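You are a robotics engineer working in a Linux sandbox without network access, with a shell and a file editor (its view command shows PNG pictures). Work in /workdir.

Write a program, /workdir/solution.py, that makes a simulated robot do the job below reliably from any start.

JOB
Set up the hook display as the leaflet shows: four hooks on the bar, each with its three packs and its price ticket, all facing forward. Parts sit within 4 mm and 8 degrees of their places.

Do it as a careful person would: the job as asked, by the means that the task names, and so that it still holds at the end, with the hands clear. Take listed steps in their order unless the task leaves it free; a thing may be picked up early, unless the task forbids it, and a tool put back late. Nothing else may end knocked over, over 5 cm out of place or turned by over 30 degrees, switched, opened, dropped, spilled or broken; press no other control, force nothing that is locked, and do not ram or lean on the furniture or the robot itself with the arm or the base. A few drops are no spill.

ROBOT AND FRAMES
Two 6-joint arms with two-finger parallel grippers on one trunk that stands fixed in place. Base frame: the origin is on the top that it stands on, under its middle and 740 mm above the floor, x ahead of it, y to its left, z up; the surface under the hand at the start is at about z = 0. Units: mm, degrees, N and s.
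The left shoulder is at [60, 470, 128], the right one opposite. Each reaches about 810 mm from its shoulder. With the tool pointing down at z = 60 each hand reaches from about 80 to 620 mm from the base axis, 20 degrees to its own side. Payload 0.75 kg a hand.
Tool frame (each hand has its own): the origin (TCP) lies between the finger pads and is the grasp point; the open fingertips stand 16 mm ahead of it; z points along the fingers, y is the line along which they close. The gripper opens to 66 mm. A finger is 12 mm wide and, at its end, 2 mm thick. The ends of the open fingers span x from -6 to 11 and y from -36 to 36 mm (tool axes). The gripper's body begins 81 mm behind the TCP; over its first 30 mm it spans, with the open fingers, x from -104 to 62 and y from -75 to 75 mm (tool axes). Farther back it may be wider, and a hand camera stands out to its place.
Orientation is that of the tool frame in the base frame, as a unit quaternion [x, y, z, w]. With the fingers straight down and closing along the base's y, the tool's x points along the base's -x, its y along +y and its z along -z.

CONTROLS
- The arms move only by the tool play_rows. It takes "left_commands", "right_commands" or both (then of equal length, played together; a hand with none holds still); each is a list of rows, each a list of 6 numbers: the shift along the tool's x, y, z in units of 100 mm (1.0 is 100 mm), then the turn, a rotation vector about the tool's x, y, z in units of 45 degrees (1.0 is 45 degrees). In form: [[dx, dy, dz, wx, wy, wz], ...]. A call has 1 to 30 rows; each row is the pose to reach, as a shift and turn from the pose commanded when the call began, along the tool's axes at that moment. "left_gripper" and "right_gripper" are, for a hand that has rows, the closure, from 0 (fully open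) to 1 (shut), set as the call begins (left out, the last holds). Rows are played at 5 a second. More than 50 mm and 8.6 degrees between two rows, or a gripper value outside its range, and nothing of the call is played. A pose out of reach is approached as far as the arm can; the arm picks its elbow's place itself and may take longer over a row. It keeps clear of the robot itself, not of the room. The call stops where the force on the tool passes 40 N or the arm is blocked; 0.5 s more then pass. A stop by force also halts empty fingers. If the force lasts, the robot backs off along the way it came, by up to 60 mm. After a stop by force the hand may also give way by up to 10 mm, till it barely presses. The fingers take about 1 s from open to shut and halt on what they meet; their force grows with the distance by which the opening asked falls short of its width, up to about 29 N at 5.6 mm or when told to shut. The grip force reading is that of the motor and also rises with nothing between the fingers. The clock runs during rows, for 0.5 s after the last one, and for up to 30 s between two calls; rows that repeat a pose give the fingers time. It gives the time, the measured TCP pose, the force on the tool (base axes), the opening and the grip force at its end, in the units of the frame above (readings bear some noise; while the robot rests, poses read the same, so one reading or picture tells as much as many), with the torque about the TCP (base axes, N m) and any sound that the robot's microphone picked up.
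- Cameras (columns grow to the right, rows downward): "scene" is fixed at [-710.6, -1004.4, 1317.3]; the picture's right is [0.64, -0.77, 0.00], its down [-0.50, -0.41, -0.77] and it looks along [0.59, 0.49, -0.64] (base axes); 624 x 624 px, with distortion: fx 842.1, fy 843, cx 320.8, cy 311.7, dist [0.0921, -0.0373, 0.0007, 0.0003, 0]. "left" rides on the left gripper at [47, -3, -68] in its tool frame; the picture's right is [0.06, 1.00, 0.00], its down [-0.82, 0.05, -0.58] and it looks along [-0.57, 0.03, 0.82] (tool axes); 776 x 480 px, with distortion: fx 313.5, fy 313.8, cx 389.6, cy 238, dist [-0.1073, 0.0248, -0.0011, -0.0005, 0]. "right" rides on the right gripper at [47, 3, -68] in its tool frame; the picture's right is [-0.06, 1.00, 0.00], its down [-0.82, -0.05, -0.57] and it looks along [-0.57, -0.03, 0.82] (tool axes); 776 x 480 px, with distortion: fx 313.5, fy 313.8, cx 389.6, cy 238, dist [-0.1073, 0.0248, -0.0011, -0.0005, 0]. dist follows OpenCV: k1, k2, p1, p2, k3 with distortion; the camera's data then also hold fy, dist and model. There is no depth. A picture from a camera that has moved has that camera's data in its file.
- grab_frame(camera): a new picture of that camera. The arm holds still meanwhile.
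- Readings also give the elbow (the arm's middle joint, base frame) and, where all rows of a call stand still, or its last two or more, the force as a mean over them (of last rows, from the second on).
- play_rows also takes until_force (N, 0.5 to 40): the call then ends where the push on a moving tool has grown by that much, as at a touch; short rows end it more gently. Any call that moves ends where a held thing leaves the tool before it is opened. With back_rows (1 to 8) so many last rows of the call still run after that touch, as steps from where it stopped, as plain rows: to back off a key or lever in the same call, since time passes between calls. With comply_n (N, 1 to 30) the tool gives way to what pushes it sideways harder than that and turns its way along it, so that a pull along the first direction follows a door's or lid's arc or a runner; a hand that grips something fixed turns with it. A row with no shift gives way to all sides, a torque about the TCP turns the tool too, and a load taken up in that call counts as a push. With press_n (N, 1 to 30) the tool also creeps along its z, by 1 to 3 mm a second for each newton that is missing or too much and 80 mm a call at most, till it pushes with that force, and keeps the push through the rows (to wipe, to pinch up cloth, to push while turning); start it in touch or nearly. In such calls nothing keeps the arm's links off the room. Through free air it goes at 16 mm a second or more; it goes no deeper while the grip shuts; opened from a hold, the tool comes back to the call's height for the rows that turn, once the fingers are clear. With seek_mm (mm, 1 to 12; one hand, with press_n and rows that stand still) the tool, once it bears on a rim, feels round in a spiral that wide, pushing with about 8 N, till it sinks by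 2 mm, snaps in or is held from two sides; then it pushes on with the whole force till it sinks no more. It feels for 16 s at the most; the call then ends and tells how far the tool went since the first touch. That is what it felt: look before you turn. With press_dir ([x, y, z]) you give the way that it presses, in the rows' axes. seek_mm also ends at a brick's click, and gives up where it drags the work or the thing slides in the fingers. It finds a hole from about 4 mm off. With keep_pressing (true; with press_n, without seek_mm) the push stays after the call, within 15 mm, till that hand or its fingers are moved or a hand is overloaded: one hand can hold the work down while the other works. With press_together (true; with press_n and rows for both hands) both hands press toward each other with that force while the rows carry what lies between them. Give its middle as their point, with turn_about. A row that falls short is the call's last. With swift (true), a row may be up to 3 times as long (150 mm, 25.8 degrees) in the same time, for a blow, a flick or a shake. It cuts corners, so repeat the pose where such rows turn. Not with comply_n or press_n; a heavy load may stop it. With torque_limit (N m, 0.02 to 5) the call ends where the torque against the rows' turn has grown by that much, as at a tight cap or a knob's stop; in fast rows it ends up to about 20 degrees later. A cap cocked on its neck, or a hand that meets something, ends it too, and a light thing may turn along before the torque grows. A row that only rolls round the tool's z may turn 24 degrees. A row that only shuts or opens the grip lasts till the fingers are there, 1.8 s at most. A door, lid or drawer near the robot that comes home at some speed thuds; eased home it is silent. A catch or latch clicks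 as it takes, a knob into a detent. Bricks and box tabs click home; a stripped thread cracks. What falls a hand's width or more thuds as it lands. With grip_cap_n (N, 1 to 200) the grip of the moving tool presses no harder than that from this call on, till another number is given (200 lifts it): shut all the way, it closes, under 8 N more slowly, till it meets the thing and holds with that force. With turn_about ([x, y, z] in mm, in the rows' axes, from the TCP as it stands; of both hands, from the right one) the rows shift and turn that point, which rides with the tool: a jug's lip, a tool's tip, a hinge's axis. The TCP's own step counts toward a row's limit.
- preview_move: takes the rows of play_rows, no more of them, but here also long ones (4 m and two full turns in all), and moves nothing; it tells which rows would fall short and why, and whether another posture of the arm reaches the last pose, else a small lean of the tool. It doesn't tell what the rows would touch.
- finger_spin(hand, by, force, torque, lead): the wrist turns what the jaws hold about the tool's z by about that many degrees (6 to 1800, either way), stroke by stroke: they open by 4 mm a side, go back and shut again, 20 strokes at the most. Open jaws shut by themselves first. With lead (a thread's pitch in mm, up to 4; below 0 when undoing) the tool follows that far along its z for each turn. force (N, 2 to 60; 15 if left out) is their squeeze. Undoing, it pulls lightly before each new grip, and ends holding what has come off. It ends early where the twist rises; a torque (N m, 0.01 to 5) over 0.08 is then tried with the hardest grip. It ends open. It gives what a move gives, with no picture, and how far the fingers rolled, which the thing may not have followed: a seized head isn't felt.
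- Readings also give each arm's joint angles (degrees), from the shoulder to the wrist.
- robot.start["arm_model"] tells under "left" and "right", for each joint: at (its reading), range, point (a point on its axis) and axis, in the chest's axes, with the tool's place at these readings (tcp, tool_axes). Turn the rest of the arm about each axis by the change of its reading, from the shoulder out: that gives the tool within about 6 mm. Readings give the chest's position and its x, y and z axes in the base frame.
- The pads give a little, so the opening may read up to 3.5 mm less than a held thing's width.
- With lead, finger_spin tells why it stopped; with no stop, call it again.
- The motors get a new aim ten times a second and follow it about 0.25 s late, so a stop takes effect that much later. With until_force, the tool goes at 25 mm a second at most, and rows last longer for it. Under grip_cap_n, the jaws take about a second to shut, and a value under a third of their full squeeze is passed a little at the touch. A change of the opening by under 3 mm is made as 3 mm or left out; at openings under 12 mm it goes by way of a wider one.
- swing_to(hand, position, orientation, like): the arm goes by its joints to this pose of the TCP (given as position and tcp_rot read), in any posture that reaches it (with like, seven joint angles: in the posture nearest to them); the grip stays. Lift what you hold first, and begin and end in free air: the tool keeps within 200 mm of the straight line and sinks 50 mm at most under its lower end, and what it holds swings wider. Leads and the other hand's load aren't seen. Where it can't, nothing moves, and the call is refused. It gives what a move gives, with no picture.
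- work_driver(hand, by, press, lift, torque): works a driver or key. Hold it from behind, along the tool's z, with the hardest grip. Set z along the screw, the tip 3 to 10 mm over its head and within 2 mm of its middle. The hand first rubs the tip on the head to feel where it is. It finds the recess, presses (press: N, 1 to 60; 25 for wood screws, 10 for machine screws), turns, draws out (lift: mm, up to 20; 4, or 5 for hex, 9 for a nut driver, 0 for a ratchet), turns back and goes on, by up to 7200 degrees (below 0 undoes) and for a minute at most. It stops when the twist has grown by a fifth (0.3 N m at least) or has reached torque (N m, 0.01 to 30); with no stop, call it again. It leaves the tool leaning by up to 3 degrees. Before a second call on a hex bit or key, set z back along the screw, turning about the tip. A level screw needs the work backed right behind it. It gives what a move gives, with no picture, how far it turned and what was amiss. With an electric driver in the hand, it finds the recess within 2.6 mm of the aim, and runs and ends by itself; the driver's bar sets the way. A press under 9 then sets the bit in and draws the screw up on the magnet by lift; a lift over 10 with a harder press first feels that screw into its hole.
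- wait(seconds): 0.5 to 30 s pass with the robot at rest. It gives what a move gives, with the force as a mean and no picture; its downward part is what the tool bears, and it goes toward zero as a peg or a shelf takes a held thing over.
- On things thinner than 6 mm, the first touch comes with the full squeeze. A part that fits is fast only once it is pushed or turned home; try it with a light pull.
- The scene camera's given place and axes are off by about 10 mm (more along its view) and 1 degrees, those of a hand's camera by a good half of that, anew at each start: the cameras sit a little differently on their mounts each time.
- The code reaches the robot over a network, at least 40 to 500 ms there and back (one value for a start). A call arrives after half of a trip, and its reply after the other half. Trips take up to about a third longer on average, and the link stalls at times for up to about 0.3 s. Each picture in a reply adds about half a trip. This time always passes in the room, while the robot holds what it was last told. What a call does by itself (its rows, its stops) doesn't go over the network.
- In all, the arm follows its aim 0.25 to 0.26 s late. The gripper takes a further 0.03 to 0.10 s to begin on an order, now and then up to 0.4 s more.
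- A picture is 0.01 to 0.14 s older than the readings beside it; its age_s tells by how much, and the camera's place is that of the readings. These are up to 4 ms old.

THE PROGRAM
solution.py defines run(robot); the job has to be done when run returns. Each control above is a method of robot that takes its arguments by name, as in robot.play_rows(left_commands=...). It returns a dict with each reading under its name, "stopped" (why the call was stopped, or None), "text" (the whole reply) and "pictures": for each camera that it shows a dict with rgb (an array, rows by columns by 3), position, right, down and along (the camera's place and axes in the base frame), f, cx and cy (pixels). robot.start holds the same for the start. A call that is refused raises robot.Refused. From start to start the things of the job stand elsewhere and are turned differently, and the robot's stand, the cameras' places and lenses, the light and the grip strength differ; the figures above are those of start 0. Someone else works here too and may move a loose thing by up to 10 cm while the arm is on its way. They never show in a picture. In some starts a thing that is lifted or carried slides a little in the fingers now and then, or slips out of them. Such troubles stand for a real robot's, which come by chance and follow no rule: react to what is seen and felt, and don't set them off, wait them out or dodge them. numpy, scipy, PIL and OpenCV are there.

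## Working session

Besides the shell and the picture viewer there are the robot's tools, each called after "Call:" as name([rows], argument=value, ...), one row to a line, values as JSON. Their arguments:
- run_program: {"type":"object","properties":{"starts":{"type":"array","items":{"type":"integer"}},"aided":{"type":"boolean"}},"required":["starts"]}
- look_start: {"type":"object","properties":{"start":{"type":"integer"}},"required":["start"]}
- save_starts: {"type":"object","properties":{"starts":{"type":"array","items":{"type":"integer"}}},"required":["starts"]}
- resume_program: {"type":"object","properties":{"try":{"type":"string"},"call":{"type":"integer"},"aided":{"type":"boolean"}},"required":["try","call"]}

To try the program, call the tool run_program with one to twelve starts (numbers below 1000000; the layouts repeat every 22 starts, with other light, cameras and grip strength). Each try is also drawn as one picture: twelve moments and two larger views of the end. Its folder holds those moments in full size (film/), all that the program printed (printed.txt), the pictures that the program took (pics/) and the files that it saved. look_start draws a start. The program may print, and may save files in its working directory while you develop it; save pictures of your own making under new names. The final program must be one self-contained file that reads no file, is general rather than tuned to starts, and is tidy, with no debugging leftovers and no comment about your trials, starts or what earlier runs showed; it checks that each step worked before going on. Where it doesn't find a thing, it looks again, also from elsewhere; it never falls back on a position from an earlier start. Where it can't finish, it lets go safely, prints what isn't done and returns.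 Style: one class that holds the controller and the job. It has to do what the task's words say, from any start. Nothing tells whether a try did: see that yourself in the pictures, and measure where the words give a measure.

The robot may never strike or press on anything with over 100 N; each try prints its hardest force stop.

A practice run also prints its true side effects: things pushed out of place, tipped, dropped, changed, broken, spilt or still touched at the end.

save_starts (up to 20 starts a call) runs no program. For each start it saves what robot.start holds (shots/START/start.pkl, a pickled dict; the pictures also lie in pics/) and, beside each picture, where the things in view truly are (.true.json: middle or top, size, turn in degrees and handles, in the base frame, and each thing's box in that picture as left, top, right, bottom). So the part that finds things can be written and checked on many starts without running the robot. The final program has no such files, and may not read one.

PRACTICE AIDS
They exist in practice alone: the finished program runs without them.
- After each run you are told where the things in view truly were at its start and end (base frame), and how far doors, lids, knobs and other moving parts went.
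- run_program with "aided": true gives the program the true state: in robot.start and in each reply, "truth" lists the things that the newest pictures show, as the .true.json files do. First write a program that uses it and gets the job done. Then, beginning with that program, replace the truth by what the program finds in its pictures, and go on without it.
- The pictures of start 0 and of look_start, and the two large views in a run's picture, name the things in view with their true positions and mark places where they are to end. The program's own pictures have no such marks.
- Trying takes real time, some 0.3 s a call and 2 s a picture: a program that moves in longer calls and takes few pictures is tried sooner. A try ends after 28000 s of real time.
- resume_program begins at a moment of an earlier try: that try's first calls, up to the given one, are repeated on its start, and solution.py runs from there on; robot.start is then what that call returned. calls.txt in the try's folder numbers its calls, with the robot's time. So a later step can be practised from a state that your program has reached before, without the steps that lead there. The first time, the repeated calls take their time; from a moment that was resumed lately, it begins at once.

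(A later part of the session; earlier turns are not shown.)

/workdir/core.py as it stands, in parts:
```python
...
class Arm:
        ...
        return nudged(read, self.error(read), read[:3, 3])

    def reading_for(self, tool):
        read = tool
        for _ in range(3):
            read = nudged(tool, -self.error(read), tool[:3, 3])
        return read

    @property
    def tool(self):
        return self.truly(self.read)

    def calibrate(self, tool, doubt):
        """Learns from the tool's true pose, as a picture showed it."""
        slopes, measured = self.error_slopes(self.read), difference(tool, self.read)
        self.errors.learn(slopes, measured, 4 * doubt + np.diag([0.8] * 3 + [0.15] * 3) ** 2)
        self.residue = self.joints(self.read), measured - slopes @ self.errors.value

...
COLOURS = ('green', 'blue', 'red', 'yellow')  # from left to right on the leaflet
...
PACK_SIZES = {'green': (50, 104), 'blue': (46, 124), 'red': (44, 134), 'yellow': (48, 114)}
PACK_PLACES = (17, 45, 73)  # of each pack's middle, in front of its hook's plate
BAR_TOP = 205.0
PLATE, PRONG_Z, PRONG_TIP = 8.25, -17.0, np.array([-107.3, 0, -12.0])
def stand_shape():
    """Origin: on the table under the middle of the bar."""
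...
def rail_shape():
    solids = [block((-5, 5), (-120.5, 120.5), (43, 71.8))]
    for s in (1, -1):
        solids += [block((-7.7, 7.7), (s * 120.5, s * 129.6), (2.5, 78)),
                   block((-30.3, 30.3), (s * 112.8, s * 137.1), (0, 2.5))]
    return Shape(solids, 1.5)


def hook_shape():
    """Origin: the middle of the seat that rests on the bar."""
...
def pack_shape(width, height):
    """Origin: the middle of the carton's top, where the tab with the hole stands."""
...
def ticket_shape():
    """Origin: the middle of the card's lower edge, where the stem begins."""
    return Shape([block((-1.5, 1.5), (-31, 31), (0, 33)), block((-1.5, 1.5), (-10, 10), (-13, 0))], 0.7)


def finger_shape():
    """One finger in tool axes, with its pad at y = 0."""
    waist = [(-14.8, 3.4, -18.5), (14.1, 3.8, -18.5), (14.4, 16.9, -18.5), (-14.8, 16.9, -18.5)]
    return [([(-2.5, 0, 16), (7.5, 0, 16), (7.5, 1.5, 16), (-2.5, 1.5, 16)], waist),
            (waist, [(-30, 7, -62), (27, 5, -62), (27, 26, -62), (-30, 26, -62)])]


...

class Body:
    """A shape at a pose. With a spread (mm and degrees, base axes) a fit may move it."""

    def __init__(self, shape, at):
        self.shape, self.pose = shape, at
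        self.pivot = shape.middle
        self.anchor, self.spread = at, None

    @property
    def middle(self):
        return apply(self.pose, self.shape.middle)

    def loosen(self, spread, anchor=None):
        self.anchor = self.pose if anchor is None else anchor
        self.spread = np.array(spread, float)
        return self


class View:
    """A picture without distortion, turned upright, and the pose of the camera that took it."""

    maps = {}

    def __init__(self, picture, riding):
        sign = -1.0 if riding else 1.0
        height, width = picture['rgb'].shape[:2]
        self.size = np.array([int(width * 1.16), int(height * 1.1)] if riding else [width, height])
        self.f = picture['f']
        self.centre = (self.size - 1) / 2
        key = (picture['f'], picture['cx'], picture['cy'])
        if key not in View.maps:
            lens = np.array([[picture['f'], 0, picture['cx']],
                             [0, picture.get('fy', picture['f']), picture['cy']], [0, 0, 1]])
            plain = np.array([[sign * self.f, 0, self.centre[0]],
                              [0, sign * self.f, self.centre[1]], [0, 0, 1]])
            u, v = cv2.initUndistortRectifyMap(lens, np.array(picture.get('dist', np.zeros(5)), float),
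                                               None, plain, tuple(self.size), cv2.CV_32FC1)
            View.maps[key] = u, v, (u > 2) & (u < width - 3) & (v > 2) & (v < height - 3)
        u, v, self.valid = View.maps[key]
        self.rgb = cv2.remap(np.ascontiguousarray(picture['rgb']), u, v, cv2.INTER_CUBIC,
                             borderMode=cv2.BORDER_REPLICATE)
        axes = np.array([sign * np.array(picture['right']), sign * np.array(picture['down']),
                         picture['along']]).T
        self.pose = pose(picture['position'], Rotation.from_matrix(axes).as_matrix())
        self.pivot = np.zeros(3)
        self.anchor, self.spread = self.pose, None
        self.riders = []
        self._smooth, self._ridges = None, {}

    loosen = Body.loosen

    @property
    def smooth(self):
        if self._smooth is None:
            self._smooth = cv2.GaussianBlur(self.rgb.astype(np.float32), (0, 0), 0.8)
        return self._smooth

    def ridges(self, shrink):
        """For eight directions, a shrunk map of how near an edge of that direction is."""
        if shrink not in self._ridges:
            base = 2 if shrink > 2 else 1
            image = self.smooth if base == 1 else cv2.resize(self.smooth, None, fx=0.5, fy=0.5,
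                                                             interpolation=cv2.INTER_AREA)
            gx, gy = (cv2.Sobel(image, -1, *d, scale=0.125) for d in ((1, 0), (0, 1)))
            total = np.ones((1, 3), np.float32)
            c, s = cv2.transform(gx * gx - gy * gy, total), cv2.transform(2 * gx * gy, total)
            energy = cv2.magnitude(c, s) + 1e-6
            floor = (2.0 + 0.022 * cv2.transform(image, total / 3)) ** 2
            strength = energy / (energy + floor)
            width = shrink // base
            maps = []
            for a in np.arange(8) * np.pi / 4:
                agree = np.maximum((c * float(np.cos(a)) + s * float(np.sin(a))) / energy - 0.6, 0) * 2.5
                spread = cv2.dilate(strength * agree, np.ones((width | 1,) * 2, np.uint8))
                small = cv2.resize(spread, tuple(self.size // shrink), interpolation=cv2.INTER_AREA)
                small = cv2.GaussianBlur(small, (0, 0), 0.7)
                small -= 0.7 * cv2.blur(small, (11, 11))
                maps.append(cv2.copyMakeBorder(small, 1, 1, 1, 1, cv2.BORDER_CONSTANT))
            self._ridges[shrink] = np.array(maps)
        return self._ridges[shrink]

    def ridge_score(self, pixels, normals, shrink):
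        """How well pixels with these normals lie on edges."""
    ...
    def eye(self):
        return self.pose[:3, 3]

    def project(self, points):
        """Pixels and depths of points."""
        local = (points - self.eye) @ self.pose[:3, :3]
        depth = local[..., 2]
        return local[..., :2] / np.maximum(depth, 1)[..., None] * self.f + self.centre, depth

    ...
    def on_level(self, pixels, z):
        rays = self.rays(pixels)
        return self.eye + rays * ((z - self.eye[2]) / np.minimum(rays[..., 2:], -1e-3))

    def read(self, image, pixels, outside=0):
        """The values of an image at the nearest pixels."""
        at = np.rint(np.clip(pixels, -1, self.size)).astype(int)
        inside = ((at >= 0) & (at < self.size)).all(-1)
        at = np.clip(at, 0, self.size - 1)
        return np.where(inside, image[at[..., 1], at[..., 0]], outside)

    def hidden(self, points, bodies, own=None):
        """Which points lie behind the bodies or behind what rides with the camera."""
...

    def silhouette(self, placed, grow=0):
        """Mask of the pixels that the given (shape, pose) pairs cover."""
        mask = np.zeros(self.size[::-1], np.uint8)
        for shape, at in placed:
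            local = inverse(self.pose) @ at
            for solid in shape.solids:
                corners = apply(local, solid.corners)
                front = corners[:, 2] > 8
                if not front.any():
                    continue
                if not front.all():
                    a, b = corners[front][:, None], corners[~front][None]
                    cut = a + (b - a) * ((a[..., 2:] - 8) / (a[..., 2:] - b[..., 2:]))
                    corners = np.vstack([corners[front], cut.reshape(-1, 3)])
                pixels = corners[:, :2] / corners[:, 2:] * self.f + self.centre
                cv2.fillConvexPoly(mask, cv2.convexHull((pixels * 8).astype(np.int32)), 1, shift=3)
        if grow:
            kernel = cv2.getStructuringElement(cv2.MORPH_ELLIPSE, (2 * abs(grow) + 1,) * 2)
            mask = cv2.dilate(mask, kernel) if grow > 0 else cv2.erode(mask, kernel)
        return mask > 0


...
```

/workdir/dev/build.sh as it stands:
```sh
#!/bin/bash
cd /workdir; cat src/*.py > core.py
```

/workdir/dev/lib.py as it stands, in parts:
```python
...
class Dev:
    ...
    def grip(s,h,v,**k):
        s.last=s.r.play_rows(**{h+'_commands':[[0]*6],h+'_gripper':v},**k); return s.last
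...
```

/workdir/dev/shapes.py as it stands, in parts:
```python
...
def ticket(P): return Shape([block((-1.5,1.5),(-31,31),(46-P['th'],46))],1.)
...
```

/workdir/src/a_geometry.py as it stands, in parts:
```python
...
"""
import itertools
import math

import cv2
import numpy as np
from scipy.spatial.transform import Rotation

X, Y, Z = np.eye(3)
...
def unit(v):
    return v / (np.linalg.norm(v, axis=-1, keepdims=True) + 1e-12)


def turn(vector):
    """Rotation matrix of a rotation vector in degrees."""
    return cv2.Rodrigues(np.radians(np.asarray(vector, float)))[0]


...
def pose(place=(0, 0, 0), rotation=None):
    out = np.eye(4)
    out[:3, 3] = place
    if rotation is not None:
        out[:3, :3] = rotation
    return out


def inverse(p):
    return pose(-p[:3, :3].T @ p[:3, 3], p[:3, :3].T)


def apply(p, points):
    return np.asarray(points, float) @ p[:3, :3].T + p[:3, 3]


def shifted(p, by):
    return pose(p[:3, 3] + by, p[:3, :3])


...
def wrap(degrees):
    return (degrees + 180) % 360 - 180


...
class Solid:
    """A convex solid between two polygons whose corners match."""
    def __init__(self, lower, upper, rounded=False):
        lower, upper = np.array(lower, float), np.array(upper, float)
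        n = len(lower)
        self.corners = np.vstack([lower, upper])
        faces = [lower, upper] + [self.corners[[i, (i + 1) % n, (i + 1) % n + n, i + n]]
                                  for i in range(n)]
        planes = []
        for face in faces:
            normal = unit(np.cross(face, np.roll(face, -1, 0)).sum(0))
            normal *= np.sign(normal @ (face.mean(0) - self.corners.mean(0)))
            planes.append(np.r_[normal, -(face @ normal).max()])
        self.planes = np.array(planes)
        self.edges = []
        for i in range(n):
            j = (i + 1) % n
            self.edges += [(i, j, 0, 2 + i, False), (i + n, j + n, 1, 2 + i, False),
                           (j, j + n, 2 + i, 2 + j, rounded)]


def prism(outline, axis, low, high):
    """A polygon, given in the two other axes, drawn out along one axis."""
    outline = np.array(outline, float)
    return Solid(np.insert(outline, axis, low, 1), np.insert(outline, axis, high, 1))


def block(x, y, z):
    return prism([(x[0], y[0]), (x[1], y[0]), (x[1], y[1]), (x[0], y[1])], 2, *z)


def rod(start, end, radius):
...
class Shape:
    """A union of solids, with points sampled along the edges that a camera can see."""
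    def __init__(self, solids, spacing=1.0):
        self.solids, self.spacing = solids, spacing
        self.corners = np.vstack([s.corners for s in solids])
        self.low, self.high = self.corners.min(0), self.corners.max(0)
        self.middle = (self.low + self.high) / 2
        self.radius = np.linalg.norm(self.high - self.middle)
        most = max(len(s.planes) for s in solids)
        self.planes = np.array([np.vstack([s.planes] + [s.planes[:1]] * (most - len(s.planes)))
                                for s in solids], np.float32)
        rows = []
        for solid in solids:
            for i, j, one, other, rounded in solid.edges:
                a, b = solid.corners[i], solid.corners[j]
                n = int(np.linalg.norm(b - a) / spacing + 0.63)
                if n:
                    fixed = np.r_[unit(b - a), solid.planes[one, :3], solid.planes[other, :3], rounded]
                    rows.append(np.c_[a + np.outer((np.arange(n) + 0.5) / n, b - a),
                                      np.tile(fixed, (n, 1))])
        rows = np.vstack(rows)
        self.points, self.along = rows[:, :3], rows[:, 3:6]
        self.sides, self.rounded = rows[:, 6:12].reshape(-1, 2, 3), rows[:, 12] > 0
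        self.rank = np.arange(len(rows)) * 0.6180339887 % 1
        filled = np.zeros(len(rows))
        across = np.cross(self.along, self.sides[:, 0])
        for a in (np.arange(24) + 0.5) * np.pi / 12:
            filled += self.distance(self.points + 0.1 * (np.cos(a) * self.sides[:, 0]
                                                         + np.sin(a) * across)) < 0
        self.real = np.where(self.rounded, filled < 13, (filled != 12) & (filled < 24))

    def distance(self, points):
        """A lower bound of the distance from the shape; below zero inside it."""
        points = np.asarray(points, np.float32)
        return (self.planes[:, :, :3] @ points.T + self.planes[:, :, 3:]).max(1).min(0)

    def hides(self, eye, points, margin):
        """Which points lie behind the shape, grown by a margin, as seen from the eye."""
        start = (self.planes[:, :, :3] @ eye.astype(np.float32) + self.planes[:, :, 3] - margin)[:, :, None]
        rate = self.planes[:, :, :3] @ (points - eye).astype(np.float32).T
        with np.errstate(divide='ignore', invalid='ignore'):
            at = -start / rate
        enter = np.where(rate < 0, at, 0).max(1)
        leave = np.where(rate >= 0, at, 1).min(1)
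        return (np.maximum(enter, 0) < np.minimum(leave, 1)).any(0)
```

View /workdir/tmp/a.png

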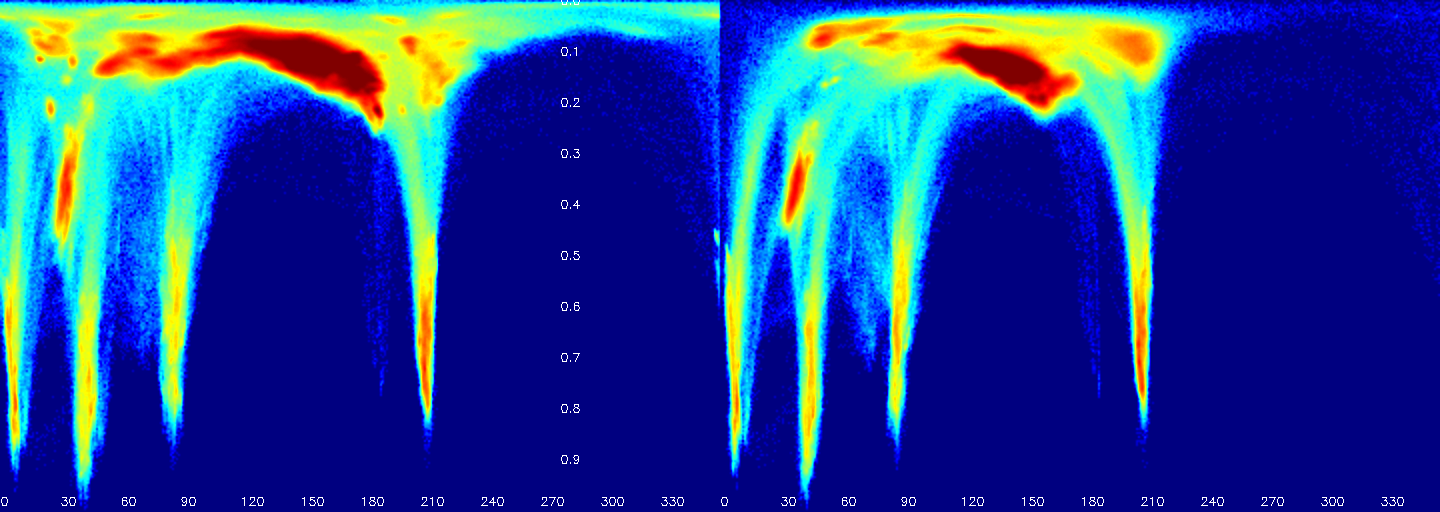

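```bash
cd /workdir && python - <<'EOF'
p='/workdir/src/a_geometry.py';s=open(p).read()
s=s.replace("import itertools\nimport math\n","import copy\nimport itertools\nimport math\n")
s=s.replace("from scipy.spatial.transform import Rotation\n","from scipy.sparse.csgraph import dijkstra\nfrom scipy.spatial.transform import Rotation\n")
s=s.replace('''        faces = [lower, upper] + [self.corners[[i, (i + 1) % n, (i + 1) % n + n, i + n]]
                                  for i in range(n)]
        planes = []
        for face in faces:''','''        self.faces = [lower, upper] + [self.corners[[i, (i + 1) % n, (i + 1) % n + n, i + n]]
                                       for i in range(n)]
        planes = []
        for face in self.faces:''')
s=s.replace('''        self.real = np.where(self.rounded, filled < 13, (filled != 12) & (filled < 24))
''','''        self.real = np.where(self.rounded, filled < 13, (filled != 12) & (filled < 24))
        self.probes = np.vstack([self.corners, self.points[self.real & (self.rank * 4 < spacing)]])

    def skin(self, count):
        """About so many points spread over the surface, and their normals."""
        triangles = [(face[0], a - face[0], b - face[0], plane[:3]) for solid in self.solids
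                     for face, plane in zip(solid.faces, solid.planes) for a, b in zip(face[1:], face[2:])]
        corner, u, v, normals = np.array(triangles).transpose(1, 0, 2)
        areas = np.cumsum(np.linalg.norm(np.cross(u, v), axis=1))
        k = np.searchsorted(areas, (np.arange(count) + 0.5) / count * areas[-1])
        shares = np.outer(np.arange(count), [0.7548777, 0.5698403]) % 1
        shares = np.where(shares.sum(1, keepdims=True) > 1, 1 - shares, shares)
        points = corner[k] + u[k] * shares[:, :1] + v[k] * shares[:, 1:]
        outside = self.distance(points + 0.2 * normals[k]) > 0
        return points[outside], normals[k][outside]
''')
s+='''

def gap(a, at_a, b, at_b, enough):
    """A lower bound of the distance between two placed shapes, or enough if it is more."""
    relative = inverse(at_b) @ at_a
    for probes, shape in ((apply(relative, a.probes), b), (apply(inverse(relative), b.probes), a)):
        reach = max(enough, 0)
        near = ((probes > shape.low - reach) & (probes < shape.high + reach)).all(1)
        if near.any():
            enough = min(enough, float(shape.distance(probes[near]).min()))
    return enough


def grounded(shape, rotation):
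    """The pose of a shape, so turned, that touches the table."""
    return pose(Z * -(shape.corners @ rotation[2]).min(), rotation)


class Body:
    """A shape at a pose. With a spread (mm and degrees, base axes) a fit may move it."""

    def __init__(self, shape, at):
        self.shape, self.pose = shape, at
        self.pivot = shape.middle
        self.anchor, self.spread = at, None

    @property
    def middle(self):
        return apply(self.pose, self.shape.middle)

    def loosen(self, spread, anchor=None):
        self.anchor = self.pose if anchor is None else anchor
        self.spread = np.array(spread, float)
        return self


class Room:
    """The table and some bodies on it, as things to keep clear of."""

    def __init__(self, bodies):
        self.bodies = [(body.shape, body.pose, body) for body in bodies]
        corners = [apply(body.pose, body.shape.corners) for body in bodies]
        self.low = np.reshape([c.min(0) for c in corners], (-1, 3))
        self.high = np.reshape([c.max(0) for c in corners], (-1, 3))

    def gaps(self, placed, enough):
        """Yields (distance, body) for all that is nearer than enough; None stands for the table."""
        for shape, at in placed:
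            corners = apply(at, shape.corners)
            low, high = corners.min(0), corners.max(0)
            if low[2] < enough:
                yield low[2], None
            for k in np.flatnonzero(((low - enough < self.high) & (high + enough > self.low)).all(1)):
                distance = gap(shape, at, *self.bodies[k][:2], enough)
                if distance < enough:
                    yield distance, self.bodies[k][2]

    def clearance(self, placed, enough):
        return min((distance for distance, _ in self.gaps(placed, enough)), default=enough)

    def clear(self, placed, needed):
        return next(self.gaps(placed, needed), None) is None
'''
open(p,'w').write(s)

p='/workdir/src/b_things.py';s=open(p).read()
i=s.index("def finger_shape")
s=s[:i]+'''def finger_shape(side):
    """One finger in tool axes, with its pad at y = 0."""
    rings = np.array([[(-2.5, 0, 16), (7.5, 0, 16), (7.5, 1.5, 16), (-2.5, 1.5, 16)],
                      [(-14.8, 3.4, -18.5), (14.1, 3.8, -18.5), (14.4, 16.9, -18.5), (-14.8, 16.9, -18.5)],
                      [(-28, 6, -54), (28, 5, -54), (28, 26, -54), (-28, 26, -54)],
                      [(-24, 6, -81), (24, 5, -81), (24, 28, -81), (-24, 28, -81)]]) * [1, side, 1]
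    shape = Shape([Solid(a, b) for a, b in zip(rings, rings[1:])], 0.5)
    shape.real &= shape.points[:, 2] > -17
    return shape


def fingers(width):
    return [(FINGERS[side], pose(Y * side * width / 2)) for side in (1, -1)]


STAND, HOOK = stand_shape(), hook_shape()
FIXTURES = {  # each with the place, from the stand, near which it is looked for
    'rail': (rail_shape(), (50, 385, 0)),
    'rack': (Shape([block((-50, 50), (-85, 85), (0, 15.7))], 1.5), (5, -365, 0)),
    'leaflet': (Shape([prism([(0, 0), (160, 0), (160, 270), (152, 270)], 1, -182, 182)], 3), (85, -425, 0))}
TABLE = np.array([(-500, -650), (300, 650)])  # its corners, from the stand
WALL = Shape([block((300, 340), (-900, 900), (0, 700))], 50)
MAST = Shape([rod((-10, 0, 0), (-10, 0, 95), 58), rod((0, 0, 80), (-170, 0, 640), 42)], 6)
SOCKET = Shape([rod((0, 0, 0), (0, 0, 14), 112), rod((0, 0, 0), (0, 0, 170), 74),
                block((-190, 0), (-70, 70), (0, 60))], 6)
FINGERS = {side: finger_shape(side) for side in (1, -1)}
YOKE = Shape([block((-26, 26), (-77, 77), (-108, -80))], 4)
HAND = Shape(YOKE.solids + [block((-38, 38), (-30, 30), (-115, -81)), block((36, 66), (-15, 15), (-96, -63)),
                            block((-107, -36), (-26, 26), (-146, -96)), rod((0, 0, -108), (0, 0, -235), 46)], 4)
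FOREARM = Shape([rod((0, 0, -20), (0, 0, 300), 44)], 8)
UPPER_ARM = Shape([rod((0, 0, 140), (0, 0, 320), 42)], 8)


class Grip:
    """A way to hold a part: the tool's pose in the part's frame, and the width between the pads."""

    def __init__(self, centre, depth, approach, closing, width, cost):
        axes = np.array([np.cross(closing, approach), closing, approach]).T
        self.tool = pose(centre + approach * depth - axes @ (2.5, 0, 16), axes)
        self.width, self.cost = width, cost
        self.opening = min(width + 22, 66)


def fan(centre, depth, closing, width, cost, angles, straight=-Z):
    """Grips that close along one axis and come from several directions, the camera either side."""
    return [Grip(np.array(centre, float), depth, turn(closing * -a) @ straight, closing * side, width,
                 cost + 0.2 * (side < 0) + min(abs(a - 10), 90) / 60)
            for a in angles for side in (1, -1)]


class Kind:
    """A kind of part: its looks, the ways it rests (upright first) and the ways to hold it."""

    def __init__(self, name, colour, shape, rests, grips, squeeze):
        self.name, self.colour, self.shape, self.squeeze = name, colour, shape, squeeze
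        self.rests = np.array([grounded(shape, turn(rest)) for rest in rests])
        self.skin, self.normals = shape.skin(500)
        self.printed = np.zeros(len(self.skin), bool)
        real = np.flatnonzero(shape.real)
        self.sample = real[np.argsort(shape.rank[real])[:300 if colour is None else 130]]
        room = Room([Body(shape, pose(Z * 1000))])
        self.grips = [grip for grip in grips if room.clear(
            [(part, pose(Z * 1000) @ grip.tool @ at) for part, at in fingers(grip.opening) + [(HAND, np.eye(4))]], 4)]

    def __str__(self):
        return ' '.join(filter(None, (self.colour, self.name)))


def hook_kind():
    around = range(-180, 180, 15)
    grips = (fan((0, 0, 12), 6.5, Y, 30, 0, range(-20, 56, 5)) + fan((0, 0, 5), 3, Y, 30, 0.5, around)
             + fan((0, 0, 6), 5, X, 2 * PLATE, 1, around))
    for a in range(0, 360, 30):
        grips += fan((-38, 0, PRONG_Z), 6, turn(X * a) @ Y, 5.2, 2.5, (-30, 0, 30), turn(X * a) @ -Z)
    return Kind('hook', None, HOOK, [Y * -6.7, X * 90, X * -90, X * 180], grips, 200)


def pack_kind(colour):
    width, height = PACK_SIZES[colour]
    around = range(-120, 121, 15)
    grips = (fan((0, 0, -6), 8, Y, width, 0.3, range(-40, 41, 5)) + fan((0, 0, -16), 6, Y, width, 0, around)
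             + fan((0, 0, -14), 8, X, 26, 1, around))
    for side in (1, -1):
        grips += fan((0, side * (width / 2 - 9), 26), 7, X, 2, 3, range(-60, 61, 15))
        grips += fan((0, side * (width / 2 - 10), -16), 6, X, 26, 1.2, [side * a for a in range(45, 121, 15)])
    kind = Kind('pack', colour, pack_shape(width, height), [Y * 0, Y * 90, X * 90], grips, 12)
    kind.printed = (abs(kind.normals[:, 0]) > 0.9) & (kind.skin[:, 2] < 0)
    return kind


def ticket_kind(colour):
    grips = [grip for y in (0, -17, 17) for grip in fan((0, y, 22), 8, X, 3, abs(y) / 40, range(-60, 61, 10))]
    kind = Kind('ticket', colour, ticket_shape(), [Y * 0, Y * 90], grips, 200)
    kind.rests[0] = shifted(kind.rests[0], Z * 4)
    kind.printed = (kind.normals[:, 0] < -0.9) & (kind.skin[:, 2] > 0)
    return kind


HOOKS = hook_kind()
PACKS = {colour: pack_kind(colour) for colour in COLOURS}
TICKETS = {colour: ticket_kind(colour) for colour in COLOURS}
COUNTS = {HOOKS: 4, **{kind: 3 for kind in PACKS.values()}, **{kind: 1 for kind in TICKETS.values()}}


class Part(Body):
    """A hook, pack or ticket."""

    def __init__(self, kind, at):
        super().__init__(kind.shape, at)
        self.kind = kind
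        self.slot = None  # its place on the display, once it is there
        self.front = 0.0  # evidence that the printed front is where its pose says
        self.nearest = np.inf  # distance of the closest picture of it
'''
s=s.replace("PACK_PLACES =","HUES = {'green': (87, 18, 0.33), 'blue': (208, 12, 0.35), 'red': (3, 14, 0.33), 'yellow': (44, 11, 0.5)}\nPACK_PLACES =")
open(p,'w').write(s)

p='/workdir/src/c_vision.py';s=open(p).read()
i=s.index("class Body:");j=s.index("class View:")
s=s[:i]+s[j:]
a=s.index("    def __init__(self, picture, riding):");b=s.index("    loosen = Body.loosen")
s=s[:a]+'''    def __init__(self, picture):
        height, width = picture['rgb'].shape[:2]
        self.size = np.array([int(width * 1.16), int(height * 1.1)])
        self.f = picture['f']
        self.centre = (self.size - 1) / 2
        key = (picture['f'], picture['cx'], picture['cy'])
        if key not in View.maps:
            lens = np.array([[self.f, 0, picture['cx']], [0, picture.get('fy', self.f), picture['cy']], [0, 0, 1]])
            plain = np.array([[-self.f, 0, self.centre[0]], [0, -self.f, self.centre[1]], [0, 0, 1]])
            u, v = cv2.initUndistortRectifyMap(lens, np.array(picture.get('dist', np.zeros(5)), float),
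                                               None, plain, tuple(self.size), cv2.CV_32FC1)
            View.maps[key] = u, v, (u > 2) & (u < width - 3) & (v > 2) & (v < height - 3)
        u, v, self.valid = View.maps[key]
        self.rgb = cv2.remap(np.ascontiguousarray(picture['rgb']), u, v, cv2.INTER_CUBIC,
                             borderMode=cv2.BORDER_REPLICATE)
        self.smooth = cv2.GaussianBlur(self.rgb.astype(np.float32), (0, 0), 0.8)
        axes = np.array([picture['right'], picture['down'], picture['along']]).T * [-1, -1, 1]
        self.pose = pose(picture['position'], Rotation.from_matrix(axes).as_matrix())
        self.pivot = np.zeros(3)
        self.anchor, self.spread = self.pose, None
        self.riders = []  # (shape, pose in the camera's frame) of what moves with the camera
        self._ridges = {}
        hue, saturation, value = cv2.split(cv2.cvtColor(self.smooth / 255, cv2.COLOR_RGB2HSV))
        vivid = self.valid & (saturation * value > 0.075)
        self.paint = {colour: vivid & (abs(wrap(hue - middle)) < span) & (saturation > least)
                      for colour, (middle, span, least) in HUES.items()}

'''+s[b:]
a=s.index("    @property\n    def smooth");b=s.index("    def ridges(")
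s=s[:a]+'''    def gradients(self, image):
        """Twice the direction of the edge at each pixel, as cosine and sine, and its strength."""
        gx, gy = (cv2.Sobel(image, -1, *d, scale=0.125) for d in ((1, 0), (0, 1)))
        total = np.ones((1, 3), np.float32)
        c, s = cv2.transform(gx * gx - gy * gy, total), cv2.transform(2 * gx * gy, total)
        energy = cv2.magnitude(c, s) + 1e-6
        floor = (2.0 + 0.022 * cv2.transform(image, total / 3)) ** 2
        return c / energy, s / energy, energy / (energy + floor)

'''+s[b:]
a=s.index("            gx, gy = (cv2.Sobel(image, -1, *d, scale=0.125) for d in ((1, 0), (0, 1)))\n            total");b=s.index("            width = shrink // base")
s=s[:a]+"            c, s, strength = self.gradients(image)\n"+s[b:]
s=s.replace("np.maximum((c * float(np.cos(a)) + s * float(np.sin(a))) / energy - 0.6, 0) * 2.5","np.maximum(c * math.cos(a) + s * math.sin(a) - 0.6, 0) * 2.5")
s=s.replace('''    def silhouette(self, placed, grow=0):''','''    def sees(self, body, points, normals, others):
        """Which points on a body's surface face the camera, which are in sight, and their pixels."""
        points = apply(body.pose, points)
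        facing = (unit(self.eye - points) * (normals @ body.pose[:3, :3].T)).sum(1) > 0.15
        pixels, depth = self.project(points)
        seen = facing & (depth > 15) & (self.read(self.valid, pixels) > 0)
        seen[seen] = ~self.hidden(points[seen], [body] + [b for b in others if b is not body], body)
        return facing, seen, pixels

    def rate(self, kind, poses, shrink, paint):
        """How well the edges, and a blurred mask of its colour, show a part at each of many poses."""
        shape, index = kind.shape, kind.sample
        local = (inverse(self.pose) @ poses)[:, :3].astype(np.float32)
        eyes = -np.einsum('nji,nj->ni', local[:, :, :3], local[:, :, 3])

        def facing(points, normals):
            return eyes @ normals.T.astype(np.float32) > (points * normals).sum(1)

        def placed(vectors, weight, n, m):
            return (local @ np.c_[vectors, np.full(len(vectors), weight)].T.astype(np.float32))[n, :, m]

        one, other = (facing(shape.points[index], shape.sides[index, k]) for k in (0, 1))
        n, m = np.nonzero(np.where(shape.rounded[index], one != other, one | other))
        points, along = placed(shape.points[index], 1, n, m), placed(shape.along[index], 0, n, m)
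        flat = points[:, :2] / np.maximum(points[:, 2:], 1)
        normals = (along[:, :2] - flat * along[:, 2:])[:, ::-1] * np.float32([1, -1])
        found = self.ridge_score(flat * self.f + self.centre, normals, shrink)
        score = np.bincount(n, found * np.minimum(np.hypot(*normals.T), 1), len(poses)) / len(n) * len(poses)
        if paint is not None:
            plain = np.flatnonzero(~kind.printed)[::4]
            n, m = np.nonzero(facing(kind.skin[plain], kind.normals[plain]))
            points = placed(kind.skin[plain], 1, n, m)
            found = self.read(paint, points[:, :2] / np.maximum(points[:, 2:], 1) * self.f + self.centre)
            score += 0.5 * np.bincount(n, found, len(poses)) / (np.bincount(n, None, len(poses)) + 2)
        return score

    def guesses(self, kind, pixels, rests, paint, dice, count=4000):
        """The few poses, best first, in which a part that rests in one of these ways on the table
        and covers some of these pixels matches the picture best."""
        def spun(poses, degrees):
            out = poses.copy()
            out[:, :3, :3] = Rotation.from_rotvec(degrees, degrees=True).as_matrix() @ poses[:, :3, :3]
            out[:, :3, 3] += (poses[:, :3, :3] - out[:, :3, :3]) @ kind.shape.middle
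            return out

        poses = spun(rests[dice.integers(len(rests), size=count)], np.outer(dice.uniform(0, 360, count), Z))
        marks = kind.skin[~kind.printed] if kind.colour else kind.shape.points[kind.shape.real]
        marks = np.einsum('nij,nj->ni', poses[:, :3, :3], dice.choice(marks, count)) + poses[:, :3, 3]
        poses[:, :3, 3] += self.on_level(dice.choice(pixels, count), marks[:, 2:]) - marks
        scale = np.median((poses[:, :3, 3] - self.eye) @ self.pose[:3, 2]) / self.f
        tumbling = len(rests) > 10
        ends = np.c_[kind.shape.probes[::len(kind.shape.probes) // 8], np.ones(9)[:, None]
                     ] if False else np.c_[[kind.shape.low, kind.shape.high], [1, 1]]
        for shrink, blur in ((8, 7), (8, 4), (4, 3), (4, 2), (2, 0)):
            order = np.argsort(-self.rate(kind, poses, shrink, paint))[:300]
            spots = (poses[order] @ ends.T).reshape(len(order), -1)
            leaders = []
            for k in range(len(order)):
                if (np.linalg.norm(spots[leaders] - spots[k], axis=1) > (blur or 5) * 1.5 * scale).all():
                    leaders.append(k)
                    if len(leaders) == 24:
                        break
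            poses = poses[order[leaders]]
            if blur:
                step = 0.6 * blur * scale
                jitter = dice.normal(size=(len(poses) * 40, 6)) * [1, 1, 0.3, 0.2, 0.2, 1.5]
                if tumbling:
                    jitter = dice.normal(size=jitter.shape) * [1, 1, 1, 3, 3, 1.5]
                tried = spun(np.repeat(poses, 40, 0), jitter[:, 3:] * step)
                tried[:, :3, 3] += jitter[:, :3] * step
                poses = np.vstack([poses, tried])
        return poses

    def silhouette(self, placed, grow=0):''')
s=s.replace('''        ends = np.c_[kind.shape.probes[::len(kind.shape.probes) // 8], np.ones(9)[:, None]
                     ] if False else np.c_[[kind.shape.low, kind.shape.high], [1, 1]]
''','''        ends = np.c_[[kind.shape.low, kind.shape.high], [1, 1]]
''')
open(p,'w').write(s)
EOF
dev/build.sh; time python -c "
import core
print(len(core.HOOKS.grips),len(core.PACKS['red'].grips),len(core.TICKETS['red'].grips),len(core.HOOK.probes),len(core.STAND.probes),len(core.HAND.probes),len(core.FINGERS[1].probes),len(core.PACKS['red'].shape.probes))
import pickle
for s in (4,14,16,18,19):
    import glob,json
    T={}
    for f in glob.glob(f'shots/{s}/**/*.true.json',recursive=True):
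        j=json.load(open(f))
        for t in (j if isinstance(j,list) else j.get('things',[])): T[tuple(t['centre'])]=t
    print(s,[{k:v for k,v in t.items() if k!='box'} for t in T.values() if t.get('tilt',0)>10])
"
```

```text
165 162 78 607 2365 1031 266 333
4 [{'name': 'display hook', 'centre': [522.0, 241.0, 15.0], 'size': [30.0, 117.0, 46.0], 'yaw': 78.0, 'tilt': 90, 'foot_top_z': [0.0, 30.0]}]
14 [{'name': 'display hook', 'centre': [438.0, 346.0, 50.0], 'size': [30.0, 117.0, 46.0], 'yaw': 89.0, 'tilt': 48, 'foot_top_z': [-9.0, 108.0]}]
16 [{'name': 'scourer pack', 'centre': [224.0, -406.0, 13.0], 'size': [50.0, 26.0, 104.0], 'yaw': 70.0, 'tilt': 90, 'foot_top_z': [0.0, 26.0]}]
18 [{'name': 'display hook', 'centre': [292.0, -58.0, 13.0], 'size': [30.0, 117.0, 46.0], 'yaw': 159.0, 'tilt': 167, 'foot_top_z': [-23.0, 49.0]}]
19 [{'name': 'display hook', 'centre': [422.0, 221.0, 56.0], 'size': [30.0, 117.0, 46.0], 'yaw': 79.0, 'tilt': 52, 'foot_top_z': [-5.0, 116.0]}]
real	0m1.007s
user	0m0.937s
sys	0m0.107s
```

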